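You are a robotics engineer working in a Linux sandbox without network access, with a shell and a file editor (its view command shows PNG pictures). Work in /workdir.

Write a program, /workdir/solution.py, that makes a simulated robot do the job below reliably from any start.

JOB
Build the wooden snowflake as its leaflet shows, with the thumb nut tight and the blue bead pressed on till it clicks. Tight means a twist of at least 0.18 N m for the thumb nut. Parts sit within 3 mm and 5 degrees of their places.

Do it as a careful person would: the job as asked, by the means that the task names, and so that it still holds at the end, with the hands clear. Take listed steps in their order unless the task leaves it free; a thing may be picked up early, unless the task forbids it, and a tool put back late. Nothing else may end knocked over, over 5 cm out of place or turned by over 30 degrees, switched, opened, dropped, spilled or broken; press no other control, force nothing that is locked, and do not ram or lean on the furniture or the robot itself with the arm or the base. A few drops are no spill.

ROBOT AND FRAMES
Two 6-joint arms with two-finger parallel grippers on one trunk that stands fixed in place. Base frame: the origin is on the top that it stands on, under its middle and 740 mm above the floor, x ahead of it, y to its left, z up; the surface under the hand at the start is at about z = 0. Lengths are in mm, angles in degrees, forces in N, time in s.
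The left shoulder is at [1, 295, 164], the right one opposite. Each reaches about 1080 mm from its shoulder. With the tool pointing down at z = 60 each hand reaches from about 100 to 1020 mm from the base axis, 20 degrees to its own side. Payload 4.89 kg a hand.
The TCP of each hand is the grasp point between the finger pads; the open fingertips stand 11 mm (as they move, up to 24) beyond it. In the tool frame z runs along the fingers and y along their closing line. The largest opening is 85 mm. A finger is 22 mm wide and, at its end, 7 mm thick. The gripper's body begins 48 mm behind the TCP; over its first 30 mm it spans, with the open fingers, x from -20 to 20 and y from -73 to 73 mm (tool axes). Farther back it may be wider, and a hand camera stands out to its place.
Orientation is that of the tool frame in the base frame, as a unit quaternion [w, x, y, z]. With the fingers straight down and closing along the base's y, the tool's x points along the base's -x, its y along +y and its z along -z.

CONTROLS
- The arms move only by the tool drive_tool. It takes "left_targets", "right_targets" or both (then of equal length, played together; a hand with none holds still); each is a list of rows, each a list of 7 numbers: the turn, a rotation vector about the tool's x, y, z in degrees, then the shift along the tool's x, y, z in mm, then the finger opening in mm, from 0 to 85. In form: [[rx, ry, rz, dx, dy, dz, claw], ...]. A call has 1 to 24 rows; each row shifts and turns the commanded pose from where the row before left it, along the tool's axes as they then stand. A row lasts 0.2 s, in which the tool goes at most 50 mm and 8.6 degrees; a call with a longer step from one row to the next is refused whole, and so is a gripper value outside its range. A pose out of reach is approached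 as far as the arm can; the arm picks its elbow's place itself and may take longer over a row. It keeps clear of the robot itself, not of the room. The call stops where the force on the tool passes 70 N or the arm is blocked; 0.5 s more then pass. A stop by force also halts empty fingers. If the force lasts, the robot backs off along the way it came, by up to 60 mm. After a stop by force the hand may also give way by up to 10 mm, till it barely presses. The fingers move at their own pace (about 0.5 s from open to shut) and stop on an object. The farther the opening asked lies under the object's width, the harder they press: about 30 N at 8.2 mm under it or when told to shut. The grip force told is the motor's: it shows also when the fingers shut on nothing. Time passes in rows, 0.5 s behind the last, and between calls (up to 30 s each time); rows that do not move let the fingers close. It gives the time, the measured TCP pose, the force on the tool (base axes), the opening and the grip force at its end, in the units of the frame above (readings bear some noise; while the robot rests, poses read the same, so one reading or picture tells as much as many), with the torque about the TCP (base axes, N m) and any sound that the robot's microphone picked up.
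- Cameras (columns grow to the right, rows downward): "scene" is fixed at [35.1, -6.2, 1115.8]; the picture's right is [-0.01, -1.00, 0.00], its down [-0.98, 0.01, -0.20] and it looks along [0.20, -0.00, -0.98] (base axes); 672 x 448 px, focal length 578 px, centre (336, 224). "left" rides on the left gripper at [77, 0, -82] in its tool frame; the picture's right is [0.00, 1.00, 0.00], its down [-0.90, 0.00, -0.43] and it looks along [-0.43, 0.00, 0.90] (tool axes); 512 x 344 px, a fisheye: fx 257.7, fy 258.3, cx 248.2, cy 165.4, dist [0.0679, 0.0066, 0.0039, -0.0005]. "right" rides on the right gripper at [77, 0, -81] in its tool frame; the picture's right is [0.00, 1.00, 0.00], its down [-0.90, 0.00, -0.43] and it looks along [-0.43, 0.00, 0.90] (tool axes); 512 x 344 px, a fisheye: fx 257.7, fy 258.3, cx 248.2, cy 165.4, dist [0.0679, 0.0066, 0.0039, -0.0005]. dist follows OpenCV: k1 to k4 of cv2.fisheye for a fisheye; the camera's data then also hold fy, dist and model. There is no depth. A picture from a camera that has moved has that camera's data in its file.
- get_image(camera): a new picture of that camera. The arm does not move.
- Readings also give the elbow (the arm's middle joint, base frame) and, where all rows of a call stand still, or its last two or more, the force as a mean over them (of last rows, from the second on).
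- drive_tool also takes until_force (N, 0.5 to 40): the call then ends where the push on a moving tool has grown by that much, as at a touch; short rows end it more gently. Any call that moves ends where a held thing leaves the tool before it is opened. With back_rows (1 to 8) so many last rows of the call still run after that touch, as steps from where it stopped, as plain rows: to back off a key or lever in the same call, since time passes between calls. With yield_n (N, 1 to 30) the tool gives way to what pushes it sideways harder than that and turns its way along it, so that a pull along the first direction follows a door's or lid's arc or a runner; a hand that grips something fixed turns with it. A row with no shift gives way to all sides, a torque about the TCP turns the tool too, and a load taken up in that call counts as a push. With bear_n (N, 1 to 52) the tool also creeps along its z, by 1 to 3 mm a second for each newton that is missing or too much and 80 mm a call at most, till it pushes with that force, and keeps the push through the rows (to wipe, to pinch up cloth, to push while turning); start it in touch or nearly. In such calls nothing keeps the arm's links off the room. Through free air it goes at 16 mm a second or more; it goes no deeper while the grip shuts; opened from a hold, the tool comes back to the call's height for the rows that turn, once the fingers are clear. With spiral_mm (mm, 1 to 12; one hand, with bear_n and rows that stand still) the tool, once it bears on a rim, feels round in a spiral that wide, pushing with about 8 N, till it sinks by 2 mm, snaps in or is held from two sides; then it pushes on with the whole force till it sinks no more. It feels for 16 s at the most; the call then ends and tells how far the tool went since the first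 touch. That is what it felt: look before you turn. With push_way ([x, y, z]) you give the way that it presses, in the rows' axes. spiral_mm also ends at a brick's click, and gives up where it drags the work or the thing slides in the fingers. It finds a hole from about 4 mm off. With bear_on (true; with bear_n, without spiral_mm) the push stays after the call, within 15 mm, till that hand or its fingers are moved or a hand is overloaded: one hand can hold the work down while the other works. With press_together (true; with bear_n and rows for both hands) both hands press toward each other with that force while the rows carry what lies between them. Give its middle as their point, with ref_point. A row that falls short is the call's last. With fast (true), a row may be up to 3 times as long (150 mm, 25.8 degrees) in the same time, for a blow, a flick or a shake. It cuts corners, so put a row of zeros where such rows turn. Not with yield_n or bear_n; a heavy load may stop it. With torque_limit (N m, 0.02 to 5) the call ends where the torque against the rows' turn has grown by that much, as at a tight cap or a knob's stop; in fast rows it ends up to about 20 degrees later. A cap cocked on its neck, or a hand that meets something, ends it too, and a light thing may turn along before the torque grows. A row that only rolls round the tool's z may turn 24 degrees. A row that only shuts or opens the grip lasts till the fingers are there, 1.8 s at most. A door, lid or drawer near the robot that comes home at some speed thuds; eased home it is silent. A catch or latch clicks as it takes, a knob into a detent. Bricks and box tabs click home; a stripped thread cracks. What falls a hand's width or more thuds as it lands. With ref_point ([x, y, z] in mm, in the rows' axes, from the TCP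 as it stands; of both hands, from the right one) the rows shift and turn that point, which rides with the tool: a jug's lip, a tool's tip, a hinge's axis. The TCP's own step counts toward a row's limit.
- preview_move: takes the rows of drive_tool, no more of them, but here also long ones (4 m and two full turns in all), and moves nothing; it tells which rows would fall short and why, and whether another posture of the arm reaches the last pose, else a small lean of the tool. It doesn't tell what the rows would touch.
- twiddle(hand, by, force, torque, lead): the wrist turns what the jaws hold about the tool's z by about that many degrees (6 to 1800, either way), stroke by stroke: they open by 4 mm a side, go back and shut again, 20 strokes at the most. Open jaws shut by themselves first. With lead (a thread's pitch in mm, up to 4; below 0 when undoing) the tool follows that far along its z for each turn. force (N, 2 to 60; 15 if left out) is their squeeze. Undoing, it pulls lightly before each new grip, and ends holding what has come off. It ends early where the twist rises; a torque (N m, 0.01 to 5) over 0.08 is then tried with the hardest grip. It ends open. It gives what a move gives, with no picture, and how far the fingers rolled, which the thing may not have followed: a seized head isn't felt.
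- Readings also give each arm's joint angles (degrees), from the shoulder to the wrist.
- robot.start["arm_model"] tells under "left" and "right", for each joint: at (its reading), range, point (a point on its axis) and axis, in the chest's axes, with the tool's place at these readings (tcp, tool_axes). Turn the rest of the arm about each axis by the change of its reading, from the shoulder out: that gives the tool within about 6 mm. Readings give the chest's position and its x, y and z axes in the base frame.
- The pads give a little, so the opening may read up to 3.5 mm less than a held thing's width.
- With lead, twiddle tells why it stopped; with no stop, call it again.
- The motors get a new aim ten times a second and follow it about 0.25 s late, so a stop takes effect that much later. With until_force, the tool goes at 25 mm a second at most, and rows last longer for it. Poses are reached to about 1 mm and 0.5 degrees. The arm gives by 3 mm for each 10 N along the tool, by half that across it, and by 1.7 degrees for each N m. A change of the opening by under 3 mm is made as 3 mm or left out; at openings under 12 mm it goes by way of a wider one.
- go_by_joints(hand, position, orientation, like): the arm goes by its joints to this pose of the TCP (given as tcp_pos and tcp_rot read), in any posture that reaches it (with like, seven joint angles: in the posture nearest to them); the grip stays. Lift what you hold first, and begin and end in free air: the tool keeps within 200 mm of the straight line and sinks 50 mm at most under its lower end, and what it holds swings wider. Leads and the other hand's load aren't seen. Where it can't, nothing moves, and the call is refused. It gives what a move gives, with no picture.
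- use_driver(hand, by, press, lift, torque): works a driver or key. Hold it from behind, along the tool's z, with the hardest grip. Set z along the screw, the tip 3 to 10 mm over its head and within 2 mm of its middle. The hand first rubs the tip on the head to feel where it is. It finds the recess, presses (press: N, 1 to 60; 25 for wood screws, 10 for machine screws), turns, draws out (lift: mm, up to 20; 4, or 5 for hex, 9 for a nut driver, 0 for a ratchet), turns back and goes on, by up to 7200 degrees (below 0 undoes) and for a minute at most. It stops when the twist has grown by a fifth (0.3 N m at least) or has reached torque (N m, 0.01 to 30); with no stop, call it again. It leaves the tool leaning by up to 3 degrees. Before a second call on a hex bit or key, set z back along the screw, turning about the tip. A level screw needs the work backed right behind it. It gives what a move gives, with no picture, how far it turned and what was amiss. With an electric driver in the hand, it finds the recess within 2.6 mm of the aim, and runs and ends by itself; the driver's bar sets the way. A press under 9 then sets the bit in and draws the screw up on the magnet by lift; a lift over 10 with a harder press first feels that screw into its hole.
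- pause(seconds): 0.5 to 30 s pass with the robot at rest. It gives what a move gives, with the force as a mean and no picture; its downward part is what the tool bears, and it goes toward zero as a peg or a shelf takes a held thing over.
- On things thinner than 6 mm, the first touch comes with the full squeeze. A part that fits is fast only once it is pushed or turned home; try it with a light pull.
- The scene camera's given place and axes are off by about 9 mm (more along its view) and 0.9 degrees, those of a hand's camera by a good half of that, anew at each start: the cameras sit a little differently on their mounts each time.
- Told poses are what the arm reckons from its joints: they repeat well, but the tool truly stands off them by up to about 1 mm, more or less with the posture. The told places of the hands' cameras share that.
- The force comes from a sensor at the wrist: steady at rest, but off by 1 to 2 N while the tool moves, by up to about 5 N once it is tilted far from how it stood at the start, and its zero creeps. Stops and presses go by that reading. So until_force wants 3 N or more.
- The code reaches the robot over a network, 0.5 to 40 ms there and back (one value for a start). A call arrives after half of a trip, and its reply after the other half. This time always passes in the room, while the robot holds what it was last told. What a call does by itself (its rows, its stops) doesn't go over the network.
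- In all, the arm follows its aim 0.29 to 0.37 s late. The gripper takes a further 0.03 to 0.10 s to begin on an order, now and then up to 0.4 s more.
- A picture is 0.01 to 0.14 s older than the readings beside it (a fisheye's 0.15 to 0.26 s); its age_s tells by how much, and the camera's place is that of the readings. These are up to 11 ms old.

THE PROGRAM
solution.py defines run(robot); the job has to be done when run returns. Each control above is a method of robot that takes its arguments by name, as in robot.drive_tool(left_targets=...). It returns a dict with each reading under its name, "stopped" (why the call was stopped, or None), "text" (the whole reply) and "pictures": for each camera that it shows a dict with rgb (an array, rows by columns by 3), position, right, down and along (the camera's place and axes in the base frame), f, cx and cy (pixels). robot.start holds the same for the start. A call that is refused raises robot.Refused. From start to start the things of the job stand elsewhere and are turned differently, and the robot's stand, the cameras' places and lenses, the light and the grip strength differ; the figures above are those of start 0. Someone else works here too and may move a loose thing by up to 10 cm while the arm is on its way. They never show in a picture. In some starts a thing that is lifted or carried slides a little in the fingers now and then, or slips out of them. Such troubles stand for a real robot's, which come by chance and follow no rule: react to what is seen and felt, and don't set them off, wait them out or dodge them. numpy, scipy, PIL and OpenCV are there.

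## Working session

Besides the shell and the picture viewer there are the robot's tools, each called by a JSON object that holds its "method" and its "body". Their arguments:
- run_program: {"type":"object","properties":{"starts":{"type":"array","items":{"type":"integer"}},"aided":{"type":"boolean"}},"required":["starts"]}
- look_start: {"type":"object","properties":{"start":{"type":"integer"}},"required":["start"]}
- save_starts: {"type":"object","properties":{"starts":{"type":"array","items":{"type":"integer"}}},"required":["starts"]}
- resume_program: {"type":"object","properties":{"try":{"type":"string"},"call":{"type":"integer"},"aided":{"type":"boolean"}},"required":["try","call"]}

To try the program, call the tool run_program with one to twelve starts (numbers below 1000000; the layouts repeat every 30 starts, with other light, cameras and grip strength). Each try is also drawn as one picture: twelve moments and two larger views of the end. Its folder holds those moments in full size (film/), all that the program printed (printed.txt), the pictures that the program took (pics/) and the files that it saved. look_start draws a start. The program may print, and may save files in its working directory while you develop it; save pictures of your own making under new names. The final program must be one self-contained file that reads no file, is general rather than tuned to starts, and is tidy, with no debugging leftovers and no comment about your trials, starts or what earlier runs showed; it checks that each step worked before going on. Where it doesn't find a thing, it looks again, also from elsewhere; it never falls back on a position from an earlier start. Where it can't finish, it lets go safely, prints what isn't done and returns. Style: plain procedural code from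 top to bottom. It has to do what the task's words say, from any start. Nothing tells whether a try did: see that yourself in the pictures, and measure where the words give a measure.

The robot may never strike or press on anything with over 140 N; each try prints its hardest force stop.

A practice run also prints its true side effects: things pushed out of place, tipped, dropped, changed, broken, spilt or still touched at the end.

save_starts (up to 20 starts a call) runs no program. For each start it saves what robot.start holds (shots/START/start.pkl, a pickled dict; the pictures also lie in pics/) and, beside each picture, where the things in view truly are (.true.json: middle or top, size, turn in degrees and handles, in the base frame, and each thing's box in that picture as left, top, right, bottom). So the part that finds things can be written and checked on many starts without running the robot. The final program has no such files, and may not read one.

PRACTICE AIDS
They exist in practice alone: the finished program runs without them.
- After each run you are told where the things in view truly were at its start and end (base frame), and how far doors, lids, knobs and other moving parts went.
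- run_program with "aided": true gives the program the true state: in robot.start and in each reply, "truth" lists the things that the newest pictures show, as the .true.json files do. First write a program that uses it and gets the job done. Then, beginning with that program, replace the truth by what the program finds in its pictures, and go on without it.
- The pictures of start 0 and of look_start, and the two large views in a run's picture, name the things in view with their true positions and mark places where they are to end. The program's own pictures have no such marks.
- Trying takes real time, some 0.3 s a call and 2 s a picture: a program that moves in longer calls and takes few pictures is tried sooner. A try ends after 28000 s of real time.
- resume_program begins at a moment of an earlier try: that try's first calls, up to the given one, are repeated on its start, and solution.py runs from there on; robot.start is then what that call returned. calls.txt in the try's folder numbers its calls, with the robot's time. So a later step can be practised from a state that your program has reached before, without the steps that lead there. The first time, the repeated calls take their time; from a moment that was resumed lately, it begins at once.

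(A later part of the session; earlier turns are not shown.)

```bash
cd /workdir; grep -v "obs\|plan" runs/012_start0/log.txt | cut -c1-190 | head -150
```

```text
[6]   drive left [424.  629.9 421.1] [ 0.2 -0.4 -0.6] ["left joints allow a turn about the tool's z of: [150.0, -190.0]"]
[14]   drive right [321.2 337.5 298.4] [-1.1 -0.4 -0.5] ["right joints allow a turn about the tool's z of: [290.0, -60.0]"]
[22]   drive right [ 512.4 -340.4  420.4] [-0.6 -0.2 -1.1] ["right joints allow a turn about the tool's z of: [190.0, -150.0]"]
[30]   drive left [201.9 164.4 150. ] [ 0.5  0.  -0.2] ["left joints allow a turn about the tool's z of: [20.0, -320.0]"]
[33]   drive left [230.6  46.9  85.7] [ 0.1  0.4 -0.2] ["left joints allow a turn about the tool's z of: [100.0, -240.0]"]
[38]   drive left [245.7 147.3 149.9] [ 0.6  0.  -0.2] ["left joints allow a turn about the tool's z of: [170.0, -170.0]"]
[41]   drive left [251.1  72.5  85.5] [ 0.1 -0.1  0. ] ["left joints allow a turn about the tool's z of: [240.0, -100.0]"]
[45]   drive left [197.1 115.6 110.4] [ 0.4 -0.6 -0.3] ["left joints allow a turn about the tool's z of: [320.0, -20.0]"]
[46] calib left [-2.77  0.79 -4.18 -0.21  0.01 -0.18] [203.77  95.41  27.32]
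[50]   drive left [424.3 629.9 418.6] [ 0.5 -0.2 -0.2] ["left joints allow a turn about the tool's z of: [150.0, -190.0]"]
[57]   drive right [165.6 149.5 149.5] [-0.3  0.3 -0.3] ["right joints allow a turn about the tool's z of: [270.0, -30.0]"]
[61]   drive right [156.8  84.5  87. ] [-0.2  0.3 -0.5] ["right joints allow a turn about the tool's z of: [240.0, -100.0]"]
[65]   drive right [155.1 133.2 150.9] [-0.6  0.7  0.1] ["right joints allow a turn about the tool's z of: [160.0, -180.0]"]
[69]   drive right [219.7  39.2  86.6] [-0.7  0.7  0. ] ["right joints allow a turn about the tool's z of: [100.0, -240.0]"]
[72]   drive right [205.4  78.9 112.4] [-0.5  0.  -0.7] ["right joints allow a turn about the tool's z of: [40.0, -310.0]"]
[73] calib right [0.17 3.4  5.54 0.11 0.49 0.29] [204.51  95.92  27.35]
[89]   drive right [486.  419.1 208.5] [-1.  -0.2 -0.4] ["right joints allow a turn about the tool's z of: [160.0, -180.0]"]
[101]   drive right [ 205.  -260.2  275.5] [-0.3 -0.7 -0.7] ["right joints allow a turn about the tool's z of: [40.0, -310.0]"]
[107]   drive right [ 641.2 -182.4  281.6] [-0.3  0.3 -0.5] ["right joints allow a turn about the tool's z of: [170.0, -180.0]"]
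[110]   drive right [ 453.6 -276.2  418.7] [-0.3 -0.8 -1.1] ["right joints allow a turn about the tool's z of: [190.0, -150.0]"]
[114]   drive left [ 99.8 668.4 273.5] [ 1.1 -1.1 -0.8] ["left joints allow a turn about the tool's z of: [150.0, -190.0]"]
[118]   drive left [361.2 720.6 257.9] [ 0.1 -0.9  0.1] ["left joints allow a turn about the tool's z of: [180.0, -160.0]"]
[123]   drive left [469.7 445.4 263.1] [ 0.3 -1.7 -1. ] ["left joints allow a turn about the tool's z of: [240.0, -100.0]"]
[124] site [275.    75.    27.35] [204.47  95.94  27.35] {'back': np.float64(745.0), 'right': np.float64(-535.0), 'leaflets': [(np.float64(515.0), np.float64(-1305.0), np.float64(-535.0)), (
[129]   drive left [398.9 191.1 103. ] [ 0.3 -0.2 -0.2] ["left joints allow a turn about the tool's z of: [210.0, -130.0]"]
[132]   drive left [373.3 179.2  55.8] [ 0.5  0.1 -0.1] ["left joints allow a turn about the tool's z of: [210.0, -130.0]"]
[133]   drive left [373.3 179.   54.9] [ 0.2 -0.5  0. ] ["left joints allow a turn about the tool's z of: [210.0, -130.0]"]
[136]   drive left [373.3 179.   24.8] [-0.1 -0.4  0.3] ["left joints allow a turn about the tool's z of: [210.0, -130.0]"]
[137]   drive left [373.2 179.   24.8] [-0.2  0.2  0.1] ["left joints allow a turn about the tool's z of: [210.0, -130.0]"]
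[138]   drive left [373.2 179.   54.2] [ 0.  -0.1 -0.4] ["left joints allow a turn about the tool's z of: [210.0, -130.0]"]
[138] took left long [378.95 182.16  24.85] cost 0 w 35.6 23.7 [-5.94 -0.1  24.8 ]
[142]   drive left [468.9 146.1  56.2] [ 0.2 -0.1 -0.5] ["left joints allow a turn about the tool's z of: [110.0, -230.0]"]
[145]   drive left [468.9 145.9  25.6] [ 0.6 -0.4 -0.3] ["left joints allow a turn about the tool's z of: [110.0, -230.0]"]
[146]   drive left [468.9 145.9  25.5] [ 0.2 -0.4  0.2] ["left joints allow a turn about the tool's z of: [110.0, -230.0]"]
[147]   drive left [469.  145.9  68.2] [ 0.3 -0.2 -0.6] ["left joints allow a turn about the tool's z of: [110.0, -230.0]"]
[147] put [470.   140.   280.58]
[149]   drive left [367.7 -92.4 103. ] [ 0.   0.  -0.6] ["left joints allow a turn about the tool's z of: [190.0, -150.0]"]
[152]   drive left [323.8 -70.7  57.7] [-0.2 -0.1  0.2] ["left joints allow a turn about the tool's z of: [190.0, -150.0]"]
[153]   drive left [323.6 -70.6  55.9] [ 0.  -0.8  0.2] ["left joints allow a turn about the tool's z of: [190.0, -150.0]"]
[156]   drive left [323.7 -71.   26.4] [0. 0. 0.] ["left joints allow a turn about the tool's z of: [190.0, -150.0]"]
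[157]   drive left [323.6 -71.   26.4] [ 0.2 -0.4  0.2] ["left joints allow a turn about the tool's z of: [190.0, -150.0]"]
[158]   drive left [323.4 -70.4  56.5] [-0.3 -0.3 -0.5] ["left joints allow a turn about the tool's z of: [190.0, -150.0]"]
[158] took left short [348.83 -81.85 152.78] cost 0 w 19.5 23.9 [27.86 -0.15 26.4 ]
[159]   drive left [ 326.4 -103.8   57.4] [ 0.6  0.2 -0.3] ["left joints allow a turn about the tool's z of: [190.0, -160.0]"]
[162]   drive left [ 325.9 -104.    26.4] [ 0.4  0.  -0.1] ["left joints allow a turn about the tool's z of: [190.0, -160.0]"]
[163]   drive left [ 325.9 -104.    26.3] [ 0.4 -0.1  0.3] ["left joints allow a turn about the tool's z of: [190.0, -160.0]"]
[164]   drive left [ 325.9 -104.    68.5] [ 0.4 -0.1 -0.7] ["left joints allow a turn about the tool's z of: [190.0, -160.0]"]
[164] put [ 350.   -120.    146.62]
[166]   drive left [416.3  91.4 102. ] [0.5 0.2 0.2] ["left joints allow a turn about the tool's z of: [200.0, -150.0]"]
[169]   drive left [366.4  92.5  56.4] [ 0.5 -0.1 -0.1] ["left joints allow a turn about the tool's z of: [200.0, -140.0]"]
[172]   drive left [366.9  92.2  26.8] [ 0.2 -0.4 -0.2] ["left joints allow a turn about the tool's z of: [200.0, -140.0]"]
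[173]   drive left [366.9  92.2  26.8] [ 0.5 -0.1  0.4] ["left joints allow a turn about the tool's z of: [200.0, -140.0]"]
[174]   drive left [366.8  92.2  57. ] [ 0.3 -0.5 -0.4] ["left joints allow a turn about the tool's z of: [200.0, -140.0]"]
[174] took left short [394.    91.76 179.2 ] cost 0 w 19.5 23.9 [27.22 -0.09 26.8 ]
[177]   drive left [450.7 -15.7  57.5] [ 0.1 -0.2 -0.7] ["left joints allow a turn about the tool's z of: [280.0, -70.0]"]
[180]   drive left [450.9 -15.8  27. ] [ 0.3 -0.2  1.6] ["left joints allow a turn about the tool's z of: [280.0, -70.0]"]
[181]   drive left [450.9 -15.6  25.9] [ 0.  -0.2  0.4] ["left joints allow a turn about the tool's z of: [280.0, -70.0]"]
[182]   drive left [450.7 -15.6  68.6] [ 0.3 -0.7 -0.3] ["left joints allow a turn about the tool's z of: [280.0, -70.0]"]
[182] put [460.    10.   251.15]
[184]   drive left [224.1 107.  101.3] [ 0.7 -0.5 -0.3] ["left joints allow a turn about the tool's z of: [240.0, -100.0]"]
[186]   drive left [204.6  96.7  82.2] [ 0.2  0.  -0.1] ["left joints allow a turn about the tool's z of: [240.0, -100.0]"]
[187]   drive left [203.4  94.5  82.3] [0.4 0.  0. ] ["left joints allow a turn about the tool's z of: [240.0, -100.0]"]
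[188]   drive left [204.4  95.8  82.9] [ 0.5  0.2 -0.3] ["left joints allow a turn about the tool's z of: [240.0, -100.0]"]
[191]   drive left [204.6  95.7  52. ] [ 0.3 -0.6  0.1] ["left joints allow a turn about the tool's z of: [240.0, -100.0]"]
[192]   drive left [204.6  95.7  52. ] [0.2 0.2 0. ] ["left joints allow a turn about the tool's z of: [240.0, -100.0]"]
[193]   drive left [204.4  96.1  81.4] [ 0.1 -0.7 -1.4] ["left joints allow a turn about the tool's z of: [240.0, -100.0]"]
[193] took left hub [204.47  95.94  27.35] cost 0 w 5.3 28.0 [ 0.66 -0.01 52.  ]
[194]   drive left [276.2  75.8  81.8] [-0.3 -0.1 -1.2] ["left joints allow a turn about the tool's z of: [240.0, -110.0]"]
[197]   drive left [276.3  75.9  52.2] [ 0.1 -0.3 -0.7] ["left joints allow a turn about the tool's z of: [240.0, -110.0]"]
[198]   drive left [276.3  76.   52.2] [ 0.2 -0.4 -0.2] ["left joints allow a turn about the tool's z of: [240.0, -110.0]"]
[199]   drive left [275.8  76.2  94.5] [ 0.   0.2 -0.6] ["left joints allow a turn about the tool's z of: [240.0, -110.0]"]
[199] put [275.    75.    27.35]
[201]   drive left [452.2 271.8 101.6] [ 0.5  0.  -0.6] ["left joints allow a turn about the tool's z of: [170.0, -180.0]"]
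[204]   drive left [424.4 274.6  54.2] [-0.2 -0.4 -0.4] ["left joints allow a turn about the tool's z of: [170.0, -180.0]"]
[205]   drive left [423.1 274.6  53.9] [ 0.2 -0.4 -0.3] ["left joints allow a turn about the tool's z of: [170.0, -180.0]"]
[208]   drive left [423.7 274.7  24.8] [ 0.  -0.2  0.3] ["left joints allow a turn about the tool's z of: [170.0, -180.0]"]
[209]   drive left [423.6 274.7  24.9] [ 0.  -0.4 -0.3] ["left joints allow a turn about the tool's z of: [170.0, -180.0]"]
[210]   drive left [423.3 274.6  55.7] [ 0.4  0.  -1.1] ["left joints allow a turn about the tool's z of: [170.0, -180.0]"]
[210] took left long [429.09 273.79 353.04] cost 0 w 35.6 29.8 [-5.55  0.01 24.9 ]
[212]   drive left [387.6  40.4  54.6] [ 0.7  0.1 -0.7] ["left joints allow a turn about the tool's z of: [190.0, -160.0]"]
[213]   fit 25 long d [0.02 0.25] -0.69 z 0.14 [-0.14 -0.09] vis 0.91 fit 0.98 69
[213]   fit 25 hub d [-0.49  0.47] 0.15 z -0.0 [0. 0.] vis 0.4 fit 1.0 752
[213] hub 25 [275.05  75.81  27.35]
[215]   drive left [359.9  49.7  38.1] [ 0.6 -0.2 -0.4] ["left joints allow a turn about the tool's z of: [190.0, -150.0]"]
[216]   drive left [360.1  48.7  38. ] [ 0.7  0.  -0.1] ["left joints allow a turn about the tool's z of: [190.0, -150.0]"]
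[216]   drive left [360.2  48.8  38. ] [ 0.4 -0.2 -0.3] ["left joints allow a turn about the tool's z of: [190.0, -150.0]"]
[216]   lineup 1.7 [0.29 0.01] 0.55
[218]   drive left [360.2  48.5  25.8] [ 0.6  0.  -0.5] ["left joints allow a turn about the tool's z of: [190.0, -150.0]"]
[219]   fit 26 long d [-0.12 -0.05] 0.05 z -0.0 [0. 0.] vis 0.7 fit 1.0 20
[220]   drive left [360.1  48.4  25.7] [-0.3 -0.4  0. ] ["left joints allow a turn about the tool's z of: [190.0, -150.0]"]
[221]   drive left [359.9  48.6  67.5] [ 0.6 -0.3 -0.6] ["left joints allow a turn about the tool's z of: [190.0, -150.0]"]
[221] SEATED left 14
[224]   drive left [454.9 340.1 101. ] [ 0.2 -0.1 -0.1] ["left joints allow a turn about the tool's z of: [170.0, -170.0]"]
[226]   drive left [427.3 338.3  53.4] [ 0.4 -0.3 -0.3] ["left joints allow a turn about the tool's z of: [170.0, -170.0]"]
[227]   drive left [426.5 337.2  54.5] [ 0.1  0.  -0.1] ["left joints allow a turn about the tool's z of: [170.0, -170.0]"]
[230]   drive left [426.8 337.4  24.8] [0.5 0.1 0.1] ["left joints allow a turn about the tool's z of: [170.0, -170.0]"]
[231]   drive left [426.9 337.3  25. ] [0.1 0.2 0.5] ["left joints allow a turn about the tool's z of: [170.0, -170.0]"]
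[232]   drive left [426.4 337.2  54.7] [ 0.2 -0.4 -0.3] ["left joints allow a turn about the tool's z of: [170.0, -170.0]"]
[232] took left long [432.06 337.71   4.98] cost 0 w 35.6 24.1 [-5.33 -0.16 25.  ]
[234]   drive left [379.8 130.5  54.7] [0.4 0.2 0. ] ["left joints allow a turn about the tool's z of: [220.0, -120.0]"]
[235]   fit 28 long d [0.25 0.65] -0.38 z 0.15 [-0.16 -0.05] vis 0.87 fit 0.98 71
[235]   fit 28 hub d [0.26 0.08] -0.03 z 0.0 [-0.  0.] vis 0.35 fit 1.0 702
[235] hub 28 [275.25  76.    27.32]
[236]   drive left [354.8 116.9  38. ] [ 0.5  0.4 -0.2] ["left joints allow a turn about the tool's z of: [230.0, -120.0]"]
[237]   drive left [354.9 115.7  37.8] [ 0.3  0.1 -0.6] ["left joints allow a turn about the tool's z of: [230.0, -120.0]"]
[238]   drive left [354.9 115.7  37.6] [ 0.1  0.3 -0.3] ["left joints allow a turn about the tool's z of: [230.0, -120.0]"]
[238]   lineup 1.7 [-0.03 -0.09] -0.52
[240]   drive left [354.9 115.7  25.8] [ 0.4 -0.2 -0.2] ["left joints allow a turn about the tool's z of: [230.0, -120.0]"]
[241]   fit 29 long d [ 0.06 -0.44] -0.24 z 0.0 [0. 0.] vis 0.7 fit 1.0 20
[242]   drive left [354.8 115.7  25.8] [ 0.  -0.5 -0.3] ["left joints allow a turn about the tool's z of: [230.0, -120.0]"]
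[243]   drive left [354.5 115.8  67.7] [ 0.6 -0.1 -0.6] ["left joints allow a turn about the tool's z of: [230.0, -120.0]"]
[243] SEATED left 0
[245]   drive left [307.8 282.1 100.7] [ 0.2  0.  -0.4] ["left joints allow a turn about the tool's z of: [170.0, -170.0]"]
[247]   drive left [279.8 281.3  54.4] [ 0.5 -0.1 -0.3] ["left joints allow a turn about the tool's z of: [180.0, -170.0]"]
[248]   drive left [278.6 281.3  54.4] [0.3 0.2 0. ] ["left joints allow a turn about the tool's z of: [180.0, -170.0]"]
[249]   drive left [279.6 280.2  54.4] [ 0.5 -0.1 -0.3] ["left joints allow a turn about the tool's z of: [180.0, -170.0]"]
[252]   drive left [279.8 280.3  24.6] [0.3 0.2 0. ] ["left joints allow a turn about the tool's z of: [180.0, -170.0]"]
[253]   drive left [279.7 280.3  24.6] [0.1 0.5 0.1] ["left joints allow a turn about the tool's z of: [180.0, -170.0]"]
[254]   drive left [279.6 280.1  54.6] [ 0.1  0.  -0.9] ["left joints allow a turn about the tool's z of: [180.0, -170.0]"]
[254] took left long [285.16 280.45   3.04] cost 0 w 35.6 23.5 [-5.18  0.03 24.6 ]
[257]   drive left [329.5 -28.9  54.2] [-0.4  0.2 -0.2] ["left joints allow a turn about the tool's z of: [150.0, -190.0]"]
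[258]   fit 31 long d [-2.56 -0.  ] -0.22 z 3.42 [ 0.02 -0.06] vis 0.87 fit 0.71 71
[258] !! fit_arm: the arm has shifted in the fingers
[260]   drive left [ 167.6 -124.    54.7] [ 0.5  0.1 -0.5] ["left joints allow a turn about the tool's z of: [170.0, -170.0]"]
[263]   drive left [ 168.2 -124.3   25.1] [0.3 0.2 0.8] ["left joints allow a turn about the tool's z of: [170.0, -170.0]"]
[264]   drive left [ 168.2 -124.3   25. ] [0.2 0.4 0.1] ["left joints allow a turn about the tool's z of: [170.0, -170.0]"]
[265]   drive left [ 168.  -124.1   66.6] [ 0.2  0.1 -0.6] ["left joints allow a turn about the tool's z of: [170.0, -170.0]"]
[265] put [ 170.   -130.    292.66]
[267]   drive left [ 178.4 -149.5  101.4] [ 0.2  0.2 -0.1] ["left joints allow a turn about the tool's z of: [170.0, -170.0]"]
[269]   drive left [ 167.8 -123.3   54.6] [-0.1 -0.1 -0.3] ["left joints allow a turn about the tool's z of: [170.0, -170.0]"]
[272]   drive left [ 167.6 -123.2   24.4] [0.2 0.6 0.1] ["left joints allow a turn about the tool's z of: [170.0, -170.0]"]
[274]   drive left [ 167.6 -123.2   24.5] [0.3 0.  0.2] ["left joints allow a turn about the tool's z of: [170.0, -170.0]"]
[275]   drive left [ 167.6 -123.3   54.3] [ 0.5  0.3 -0.7] ["left joints allow a turn about the tool's z of: [170.0, -170.0]"]
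[275] took left long [ 170.16 -129.09  -67.42] cost 0 w 35.6 29.7 [-5.97  0.05 24.5 ]
[277]   drive left [329.3 -28.8  54.3] [ 0.   0.2 -0.7] ["left joints allow a turn about the tool's z of: [150.0, -190.0]"]
[278]   fit 33 long d [-0.1  -0.09] 0.13 z 0.57 [-0.03 -0.01] vis 0.87 fit 0.88 69
[278]   fit 33 hub d [-0.46 -0.29] -0.02 z -0.0 [-0.  0.] vis 0.39 fit 1.0 652
[278] hub 33 [274.97  75.53  27.3 ]
[279]   drive left [316.4  -3.2  37.3] [-0.4  0.1  0. ] ["left joints allow a turn about the tool's z of: [150.0, -190.0]"]
[280]   drive left [316.4  -3.2  37.1] [0.  0.2 0.4] ["left joints allow a turn about the tool's z of: [150.0, -190.0]"]
[281]   drive left [315.4  -3.2  37.4] [ 0.  -0.2 -0.5] ["left joints allow a turn about the tool's z of: [150.0, -190.0]"]
[282]   drive left [315.4  -3.2  37.3] [0.2 0.3 0.1] ["left joints allow a turn about the tool's z of: [150.0, -190.0]"]
[282]   drive left [315.4  -3.2  37.2] [ 0.2 -0.1 -0.2] ["left joints allow a turn about the tool's z of: [150.0, -190.0]"]
[282]   lineup 3.5 [-0.23  0.06] -0.58
[284]   drive left [315.5  -3.4  25.3] [ 0.6 -0.1  0.2] ["left joints allow a turn about the tool's z of: [150.0, -190.0]"]
[285]   fit 34 long d [0.23 0.04] -0.18 z 0.0 [0. 0.] vis 0.65 fit 1.0 20
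[286]   drive left [315.6  -3.5  25.3] [ 0.4 -0.3  0. ] ["left joints allow a turn about the tool's z of: [150.0, -190.0]"]
[287]   drive left [315.4  -3.2  66.9] [-0.1  0.  -0.6] ["left joints allow a turn about the tool's z of: [150.0, -190.0]"]
[287] SEATED left 12
[289]   drive left [474.1 120.  100.6] [-0.1  0.  -0.4] ["left joints allow a turn about the tool's z of: [110.0, -230.0]"]
```

View /workdir/runs/012_start0/film.png

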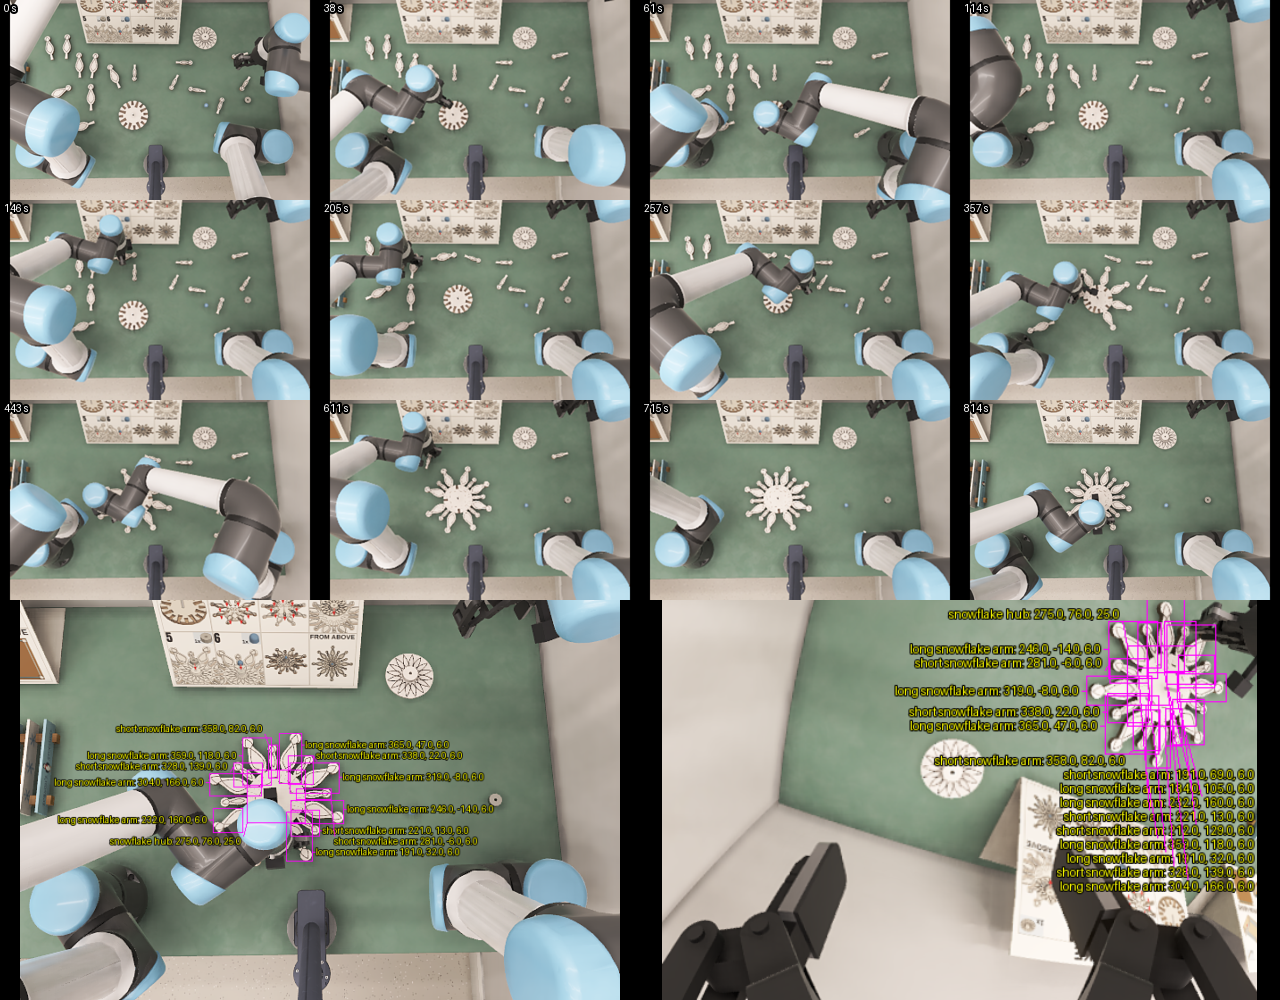

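```bash
cd /workdir && ls && wc -l src/*.py dev/dbg.py && cat mk.sh && cat src/p1.py src/p2.py
```

```text
__pycache__
dev
mk.sh
pics
runs
shots
solution.py
src
start0
truth_list.py
  147 src/p1.py
  224 src/p2.py
  157 src/p3.py
  370 src/p4.py
  116 src/p5.py
  282 src/p6.py
   29 src/p8.py
   50 dev/dbg.py
 1375 total
#!/bin/bash
cd /workdir; cat src/p[1-8].py "$@" > solution.py; python -m py_compile solution.py
"""Builds the wooden snowflake: long arms, short arms, cover, thumb nut, bead.

Lengths are in mm and angles in degrees. A thing on the table is a dict with
its "kind" and its "pose" (x, y, yaw); an arm's yaw points from tenon to head.
A hand's pose is a pair of the TCP's position and the tool's axes (columns).
"""
import itertools

import cv2
import numpy as np
from scipy import ndimage
from scipy.optimize import least_squares
from scipy.sparse.csgraph import dijkstra
from scipy.spatial.transform import Rotation


# ---------------------------------------------------------------- geometry

UP = np.array([0.0, 0.0, 1.0])


def unit(v):
    return v / np.linalg.norm(v, axis=-1, keepdims=True)


def wrap(angle, period=360.0):
    return (angle + period / 2) % period - period / 2


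def heading(angle):
    a = np.radians(angle)
    return np.stack([np.cos(a), np.sin(a), 0 * a], -1)


def bearing(v):
    return np.degrees(np.arctan2(v[..., 1], v[..., 0]))


def turn(vector):
    """Rotation matrix of a rotation vector."""
    flat = np.radians(vector).reshape(-1, 3)
    return Rotation.from_rotvec(flat).as_matrix().reshape(*np.shape(vector), 3)


def turn_between(a, b):
    """The rotation vector, in a's own axes, that takes the axes a to b."""
    return np.degrees(Rotation.from_matrix(np.swapaxes(a, -1, -2) @ b).as_rotvec())


def point(xy, z=0.0):
    return np.asarray(xy, float)[..., :2] @ np.eye(2, 3) + z * UP


def apart(a, b):
    return np.linalg.norm(point(a) - point(b), axis=-1)


def laid(points, pose):
    """Points of a part's own plane, with the part at this pose."""
    return np.asarray(points)[..., :2] @ turn(pose[2] * UP)[:2, :2].T + pose[:2]


def circle(radius, corners):
    return radius * heading(np.arange(corners) * 360 / corners)[:, :2]


def arm_outline(flank, head_at, head_radius):
    head = [head_at, 0] + head_radius * heading(np.arange(-120, 121, 30))[:, :2]
    flank = np.array(flank)
    return np.vstack([flank * [1, -1], head, flank[::-1]])


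def hub_outline():
    sectors = []
    for k in range(16):
        depth, inner, mouth = (43.58, 5.47, 4.11) if k % 2 else (34.57, 6.28, 4.13)
        corners = [(62.03, -mouth), (depth, -inner), (depth, inner), (62.03, mouth), (62.04, 12.34)]
        sectors.append(laid(corners, (0, 0, 22.5 * k)))
    return np.vstack(sectors)


# ---------------------------------------------------------------- the kit

OUTLINE = {
    "hub": hub_outline(),
    "long": arm_outline([(-58.67, 5.79), (-30.82, 3.61), (-30.82, 7.49), (-17.84, 15.44), (-5.8, 17.73),
                         (6.13, 15.99), (20, 10.53), (33.96, 5.9)], 46.15, 12.52),
    "short": arm_outline([(-37.34, 4.97), (-18.27, 3.59), (-18.27, 5.28), (-7.55, 7.43), (0.52, 7.83),
                          (10.75, 6.41), (18.93, 4.88)], 27.52, 9.83),
    "cover": circle(54.9, 36),
    "nut": circle(13.8, 24),
    "bead": circle(9, 16),
}
DISCS = {    # each part as discs along its axis: place and radius
    "hub": [(0, 63.3)],
    "long": [(-53, 7), (-43, 5.5), (-32, 7), (-19, 15), (-6, 18), (8, 16), (22, 10), (33, 7), (46, 12.6)],
    "short": [(-32, 6), (-22, 5.5), (-12, 7), (0, 8), (12, 6.5), (27.5, 10)],
    "cover": [(0, 55)],
    "nut": [(0, 14)],
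    "bead": [(0, 9)],
}
BEAD_SKIN = np.vstack([np.c_[circle(radius, 24), np.full(24, z)]
                       for radius, z in [(8.8, 0), *(9 * heading(np.arange(0, 90, 12))[:, :2] + [0, 9])]])
FACE = {"hub": 12, "long": 12, "short": 12, "cover": 4, "nut": 12, "bead": 9}    # height of the outline
HEIGHT = {"hub": 50, "long": 12, "short": 12, "cover": 16, "nut": 12, "bead": 18}
COUNT = {"hub": 1, "long": 8, "short": 8, "cover": 1, "nut": 1, "bead": 1}
SYMMETRY = {"hub": 45, "long": 360, "short": 360, "cover": 0, "nut": 0, "bead": 0}
SEAT = {"long": 93.7, "short": 81.4}    # from the stud to the middle of a fitted arm
FLAKE_RADIUS = 153


def contour(corners, step=1.5, trim=1.0):
    """Points along an outline, clear of its corners, and the outward normals there."""
    points, normals = [], []
    for a, b in zip(corners, np.roll(corners, -1, 0)):
        length = np.linalg.norm(b - a)
        count = int((length - 2 * trim) / step) + 1
        shares = np.linspace(trim, length - trim, count) / length if count > 1 else [0.5]
        points += [[*(a + s * (b - a)), 0] for s in shares]
        normals += [[(b - a)[1] / length, (a - b)[0] / length, 0]] * len(shares)
    return np.array(points), np.array(normals)


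CONTOUR = {kind: contour(corners) for kind, corners in OUTLINE.items()}


def discs(kind, pose):
    """The part's footprint at one pose or at many: x, y and radius of each disc."""
    pose = np.asarray(pose, float)[..., None, :]
    along, radius = np.array(DISCS[kind], float).T
    middles = pose[..., :2] + along[:, None] * heading(pose[..., 2])[..., :2]
    return np.concatenate([middles, 0 * middles[..., :1] + radius[:, None]], -1)


def gap(a, b):
    """The least free distance between two sets of discs or balls, or between many such sets."""
    p, q = a[..., :-1], b[..., :-1]
    squares = (p * p).sum(-1)[..., :, None] + (q * q).sum(-1)[..., None, :] - 2 * p @ np.swapaxes(q, -1, -2)
    between = np.sqrt(np.abs(squares)) - a[..., :, None, -1] - b[..., None, :, -1]
    return between.min((-1, -2), initial=1e3)


def fingertip(width):
    """How far the fingertips stand beyond the TCP at this opening."""
    return np.sqrt(57.5 ** 2 - (width / 2 - 5.5) ** 2) - 33


# ---------------------------------------------------------------- pictures

def colour_measures(rgb):
    """How green and how blue each pixel is, whatever its brightness."""
    log = np.log(cv2.GaussianBlur(rgb.astype(np.float32), (0, 0), 1.0) + 6)
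    return log[..., 1] - (log[..., 0] + log[..., 2]) / 2, log[..., 2] - log[..., 0]


def mat_colour(rgb):
    """The mat's two colour measures as this camera renders them."""
    green, blue = colour_measures(rgb)
    mat = (green > 0.09) & (rgb[..., 1] > 50)
    return np.median(green[mat]), np.median(blue[mat])


def aim(view, mount):
    """Corrects the camera's told place by a shift and a turn on its mount."""
    position, axes = view["told"]
    view["position"] = position + axes @ mount[:3]
    view["axes"] = axes @ turn(mount[3:6])


def project(view, points):
    local = (points - view["position"]) @ view["axes"]
    radius = np.hypot(local[..., 0], local[..., 1]) + 1e-9
    angle = np.minimum(np.arctan2(radius, local[..., 2]), 1.5)
    bent = angle * np.polyval([*view["dist"][::-1], 1], angle ** 2)
    return view["centre"] + view["focal"] * local[..., :2] * (bent / radius)[..., None]


def make_view(picture, pose, width, mount, colour):
    """A hand camera's picture with its geometry and the layers that the searches use."""
    left, _, right = np.linalg.svd(np.array([picture["right"], picture["down"], picture["along"]]).T)
    view = {"told": (np.array(picture["position"], float), left @ right), "dist": np.array(picture["dist"]),
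            "centre": np.array([picture["cx"], picture["cy"]]), "focal": np.array([picture["f"], picture["fy"]])}
    aim(view, mount)

    rgb = np.asarray(picture["rgb"], np.float32)
    clear = np.zeros(rgb.shape[:2], np.uint8)
    clear[3:-26, 3:-3] = 1
    tip = fingertip(width)
    for side, (x, y, z) in itertools.product((-1, 1), ((12, 10, (tip - 38, tip + 1)), (16, 32, (-70, tip - 27)))):
        box = np.array(list(itertools.product((-x, x), (side * (width / 2 - 0.5), side * (width / 2 + y)), z)))
        corners = project(view, pose[0] + box @ pose[1].T)
        cv2.fillConvexPoly(clear, cv2.convexHull(corners.round().astype(np.int32)), 0)

    green, blue = colour_measures(rgb)
    green, blue = green - colour[0], blue - colour[1]
    mat = (green > -0.075) & (blue > -0.17) & (blue < 0.12) & (rgb[..., 1] > 25)
    light = (rgb[..., 0] + rgb[..., 2]) / 2
    weight = cv2.erode(mat.astype(np.float32), np.ones((5, 5))) + 1e-9
    level = [cv2.GaussianBlur(layer, (0, 0), 12) + 0.01 * layer.mean() for layer in (light * weight, weight)]
    view["clear"] = clear.astype(np.float32)
    view["mat"] = mat.astype(np.float32)
    view["wood"] = np.clip((light * level[1] / level[0] - 1.05) / 0.3, 0, 1).astype(np.float32) * ~mat
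    view["blue"] = np.clip((blue - green) / 0.3, 0, 1).astype(np.float32)
    view["light"] = cv2.GaussianBlur(np.log(light + 30), (0, 0), 0.5)
    view["other"] = -green
    return view


def sample(view, layer, pixels):
    """A layer's values at these pixels, zero outside the picture."""
    flat = pixels.reshape(-1, 2)
    return ndimage.map_coordinates(view[layer], flat.T[::-1], order=1).reshape(pixels.shape[:-1])


def grid(xs, ys, z):
    return np.stack(np.broadcast_arrays(xs[:, None], ys[None, :], float(z)), -1)


# ---------------------------------------------------------------- finding and measuring parts

def stencil(outlines, yaw, cell, rim=5.0):
    """Weights that give a layer's mean inside these outlines less its mean just around them."""
    half = int((max(np.linalg.norm(o, axis=1).max() for o in outlines) + rim) / cell) + 2
    size, fine = 2 * half + 1, 3
    inside = np.zeros((size * fine, size * fine), np.uint8)
    for outline in outlines:
        corners = (laid(outline, (0, 0, yaw))[:, ::-1] / cell + half + 0.5) * fine - 0.5
        cv2.fillPoly(inside, [(corners * 16).round().astype(np.int32)], 1, shift=4)
    gap = cv2.distanceTransform(1 - inside, cv2.DIST_L2, 3) * cell / fine
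    parts = [cv2.resize(m.astype(np.float32), (size, size), interpolation=cv2.INTER_AREA)
             for m in (inside, (gap > 0.5) & (gap < rim))]
    return parts[0] / parts[0].sum() - parts[1] / parts[1].sum()


def match(view, kind, low, high, cell, outlines=None):
    """Poses between the corners low and high where the picture looks like this part, best first."""
    xs, ys = np.arange(low[0], high[0], cell), np.arange(low[1], high[1], cell)
    pixels = project(view, grid(xs, ys, FACE[kind]))
    clear = sample(view, "clear", pixels)
    if kind == "nut":
        layer = 1 - sample(view, "mat", pixels)
    elif kind == "bead":
        layer = sample(view, "blue", pixels)
    else:
        layer = cv2.morphologyEx(sample(view, "wood", pixels), cv2.MORPH_CLOSE, np.ones((2, 2)), anchor=(0, 0))
        layer = np.roll(layer, (1, 1), (0, 1))
    layer = (layer - 0.5) * clear
    best, yaws = np.full(layer.shape, -1.0), np.zeros(layer.shape)
    for yaw in np.arange(0, 360 if outlines else SYMMETRY[kind] or 1, 5 if cell > 1 else 3):
        score = cv2.filter2D(layer, -1, stencil(outlines or [OUTLINE[kind]], yaw, cell), borderType=cv2.BORDER_CONSTANT)
        yaws[score > best] = yaw
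        best = np.maximum(best, score)
    peaks = (best == ndimage.maximum_filter(best, int(20 / cell))) & (best > (0.3 if kind == "bead" else 0.45))
    found = [(best[i, j], np.array([xs[i], ys[j], yaws[i, j]])) for i, j in zip(*np.nonzero(peaks))]
    return sorted(found, key=lambda f: -f[0])


def posed(points, pose):
    """Points of a part's face at a full pose: x, y, yaw, height, pitch, roll."""
    axes = turn(pose[2] * UP) @ turn([pose[5], pose[4], 0])
    return points @ axes.T + [pose[0], pose[1], pose[3]]


def find_edges(view, layer, points, normals, pose, reach):
    """Where the layer drops near each contour point: the pixel, the way across and whether it is usable."""
    at = project(view, posed(points, pose))
    along = project(view, posed(points + 0.2 * np.cross(UP, normals), pose)) - at
    across = unit(np.stack([-along[:, 1], along[:, 0]], -1))
    steps = np.arange(-reach - 1.5, reach + 1.51, 0.25)
    line = at[:, None] + steps[:, None] * across[:, None]
    values = sample(view, layer, line)
    drop = values[:, :-4] - values[:, 4:]
    rows = np.arange(len(points))
    peak = np.argmax(drop[:, 4:-4], 1) + 4
    around = peak[:, None] + np.arange(-4, 5)
    weight = np.clip(drop[rows[:, None], around] - drop[rows, peak][:, None] / 2, 1e-9, None)
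    offset = (weight * steps[2:-2][around]).sum(1) / weight.sum(1)
    visible = sample(view, "clear", line[:, [4, -5]]).min(1) > 0.99
    sharp = (drop[rows, peak] > (0.045 if layer == "light" else 0.02)) & (np.abs(offset) < reach - 0.1)
    return at + offset[:, None] * across, across, visible, visible & sharp


def fit_outline(view, kind, pose, height=None, slack=1e-3, keep=None, reaches=(5, 3, 2, 1.5)):
    """Fits a part's outline to the picture's edges.

    Returns the full pose, the share of the contour that is in view and the share of that which fits.
    slack is how far height, pitch and roll may stray; keep picks contour points.
    """
    layer = "other" if kind == "nut" else "light"
    points, normals = CONTOUR[kind]
    if keep is not None:
        points, normals = points[keep], normals[keep]
    first = np.array([*pose[:3], FACE[kind] if height is None else height, 0, 0, 0.25], float)
    spread = np.array([20, 20, 20 if SYMMETRY[kind] else 1e-3, slack, slack, slack / 2, 0.5])
    full = first.copy()
    for reach in reaches:
        edges, across, visible, usable = find_edges(view, layer, points, normals, full, reach)

        def misfit(q):
            return ((edges - project(view, posed(points, q))) * across).sum(1) - q[6]

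        for _ in range(4):
            error = misfit(full)
            slope = np.array([error - misfit(full + step) for step in 0.01 * np.eye(7)]).T / 0.01
            weight = usable / (1 + (error / (0.2 * reach)) ** 2) / 0.6 ** 2
            full += np.linalg.solve((slope.T * weight) @ slope + np.diag(spread ** -2.0),
                                    (slope.T * weight) @ error + (first - full) / spread ** 2)
    fitting = usable & (np.abs(misfit(full)) < 0.7)
    return full[:6], visible.mean(), fitting.sum() / max(visible.sum(), 1)


def fit_bead(view, pose, base=0.0):
    """Fits the bead's silhouette to the blue patch there; returns what fit_outline returns."""
    full = np.array([pose[0], pose[1], 0, base, 0, 0], float)
    middle = project(view, point(pose, base + 9))
    around = middle + np.vstack([circle(radius, 8) for radius in (1, 3, 5)])
    labels, count = ndimage.label(view["blue"] > max(0.3, sample(view, "blue", around).max() / 2))
    pixels = np.argwhere(labels)[:, ::-1]
    if not count:
        return full, 0.0, 0.0
    column, row = pixels[np.argmin(np.linalg.norm(pixels - middle, axis=1))]
    patch = np.argwhere(labels == labels[row, column])[:, ::-1]
    ways = heading(np.arange(0, 360, 15))[:, :2].T

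    def misfit(q):
        return (project(view, BEAD_SKIN + point(q, base)) @ ways).max(0) - (patch @ ways).max(0) - 0.3

    result = least_squares(misfit, full[:2], bounds=(full[:2] - 8, full[:2] + 8))
    full[:2] = result.x
    visible = sample(view, "clear", project(view, BEAD_SKIN + point(full, base))).mean()
    return full, visible, np.mean(np.abs(result.fun) < 1.3)


def has_hole(view, pose, height):
    inner, outer = (sample(view, "light", project(view, np.c_[circle(r, 12) + pose[:2], np.full(12, height)])).mean()
                    for r in (1.2, 8.5))
    return inner < outer - 0.12


def lies_on_mat(view, kind, pose):
    hull = cv2.convexHull(OUTLINE[kind].astype(np.float32))[:, 0]
    points, normals = contour(hull, 5)
    pixels = project(view, posed(points + 14 * normals, [*pose, 0, 0, 0]))
    return sample(view, "mat", pixels).sum() > 0.5 * sample(view, "clear", pixels).sum()


def detect(view, kinds, taken):
    """The parts that lie flat and well in view, apart from the discs in taken."""
    place = view["position"]
    extent = min(1.7 * place[2], 520)
    cells = grid(place[0] + np.arange(-extent, extent, 10), place[1] + np.arange(-extent, extent, 10), 0)
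    near = np.linalg.norm(cells[..., :2] - place[:2], axis=-1) < extent
    cells = cells[near & (sample(view, "mat", project(view, cells)) > 0.5)]
    things = []
    for kind in kinds if len(cells) else ():
        for _, pose in match(view, kind, cells.min(0) - 10, cells.max(0) + 10, 2.0):
            if gap(discs(kind, pose), taken) < -5 or not lies_on_mat(view, kind, pose):
                continue
            distance = np.linalg.norm(point(pose) - place)
            if kind == "bead":
                full, visible, fitting = fit_bead(view, pose)
            else:
                reach = np.clip(900 / distance, 2.2, 5)
                _, visible, fitting = fit_outline(view, kind, pose, slack=3, reaches=(reach, reach, 2.5, 2, 1.5))
                full = fit_outline(view, kind, pose, reaches=(reach, reach, 2.5, 2))[0]
            if visible > 0.85 and fitting > 0.75 and (kind != "nut" or has_hole(view, full, 12)):
                things.append({"kind": kind, "pose": full[:3], "distance": distance, "fitting": fitting})
                taken = np.vstack([taken, discs(kind, full[:3])])
    return things
```

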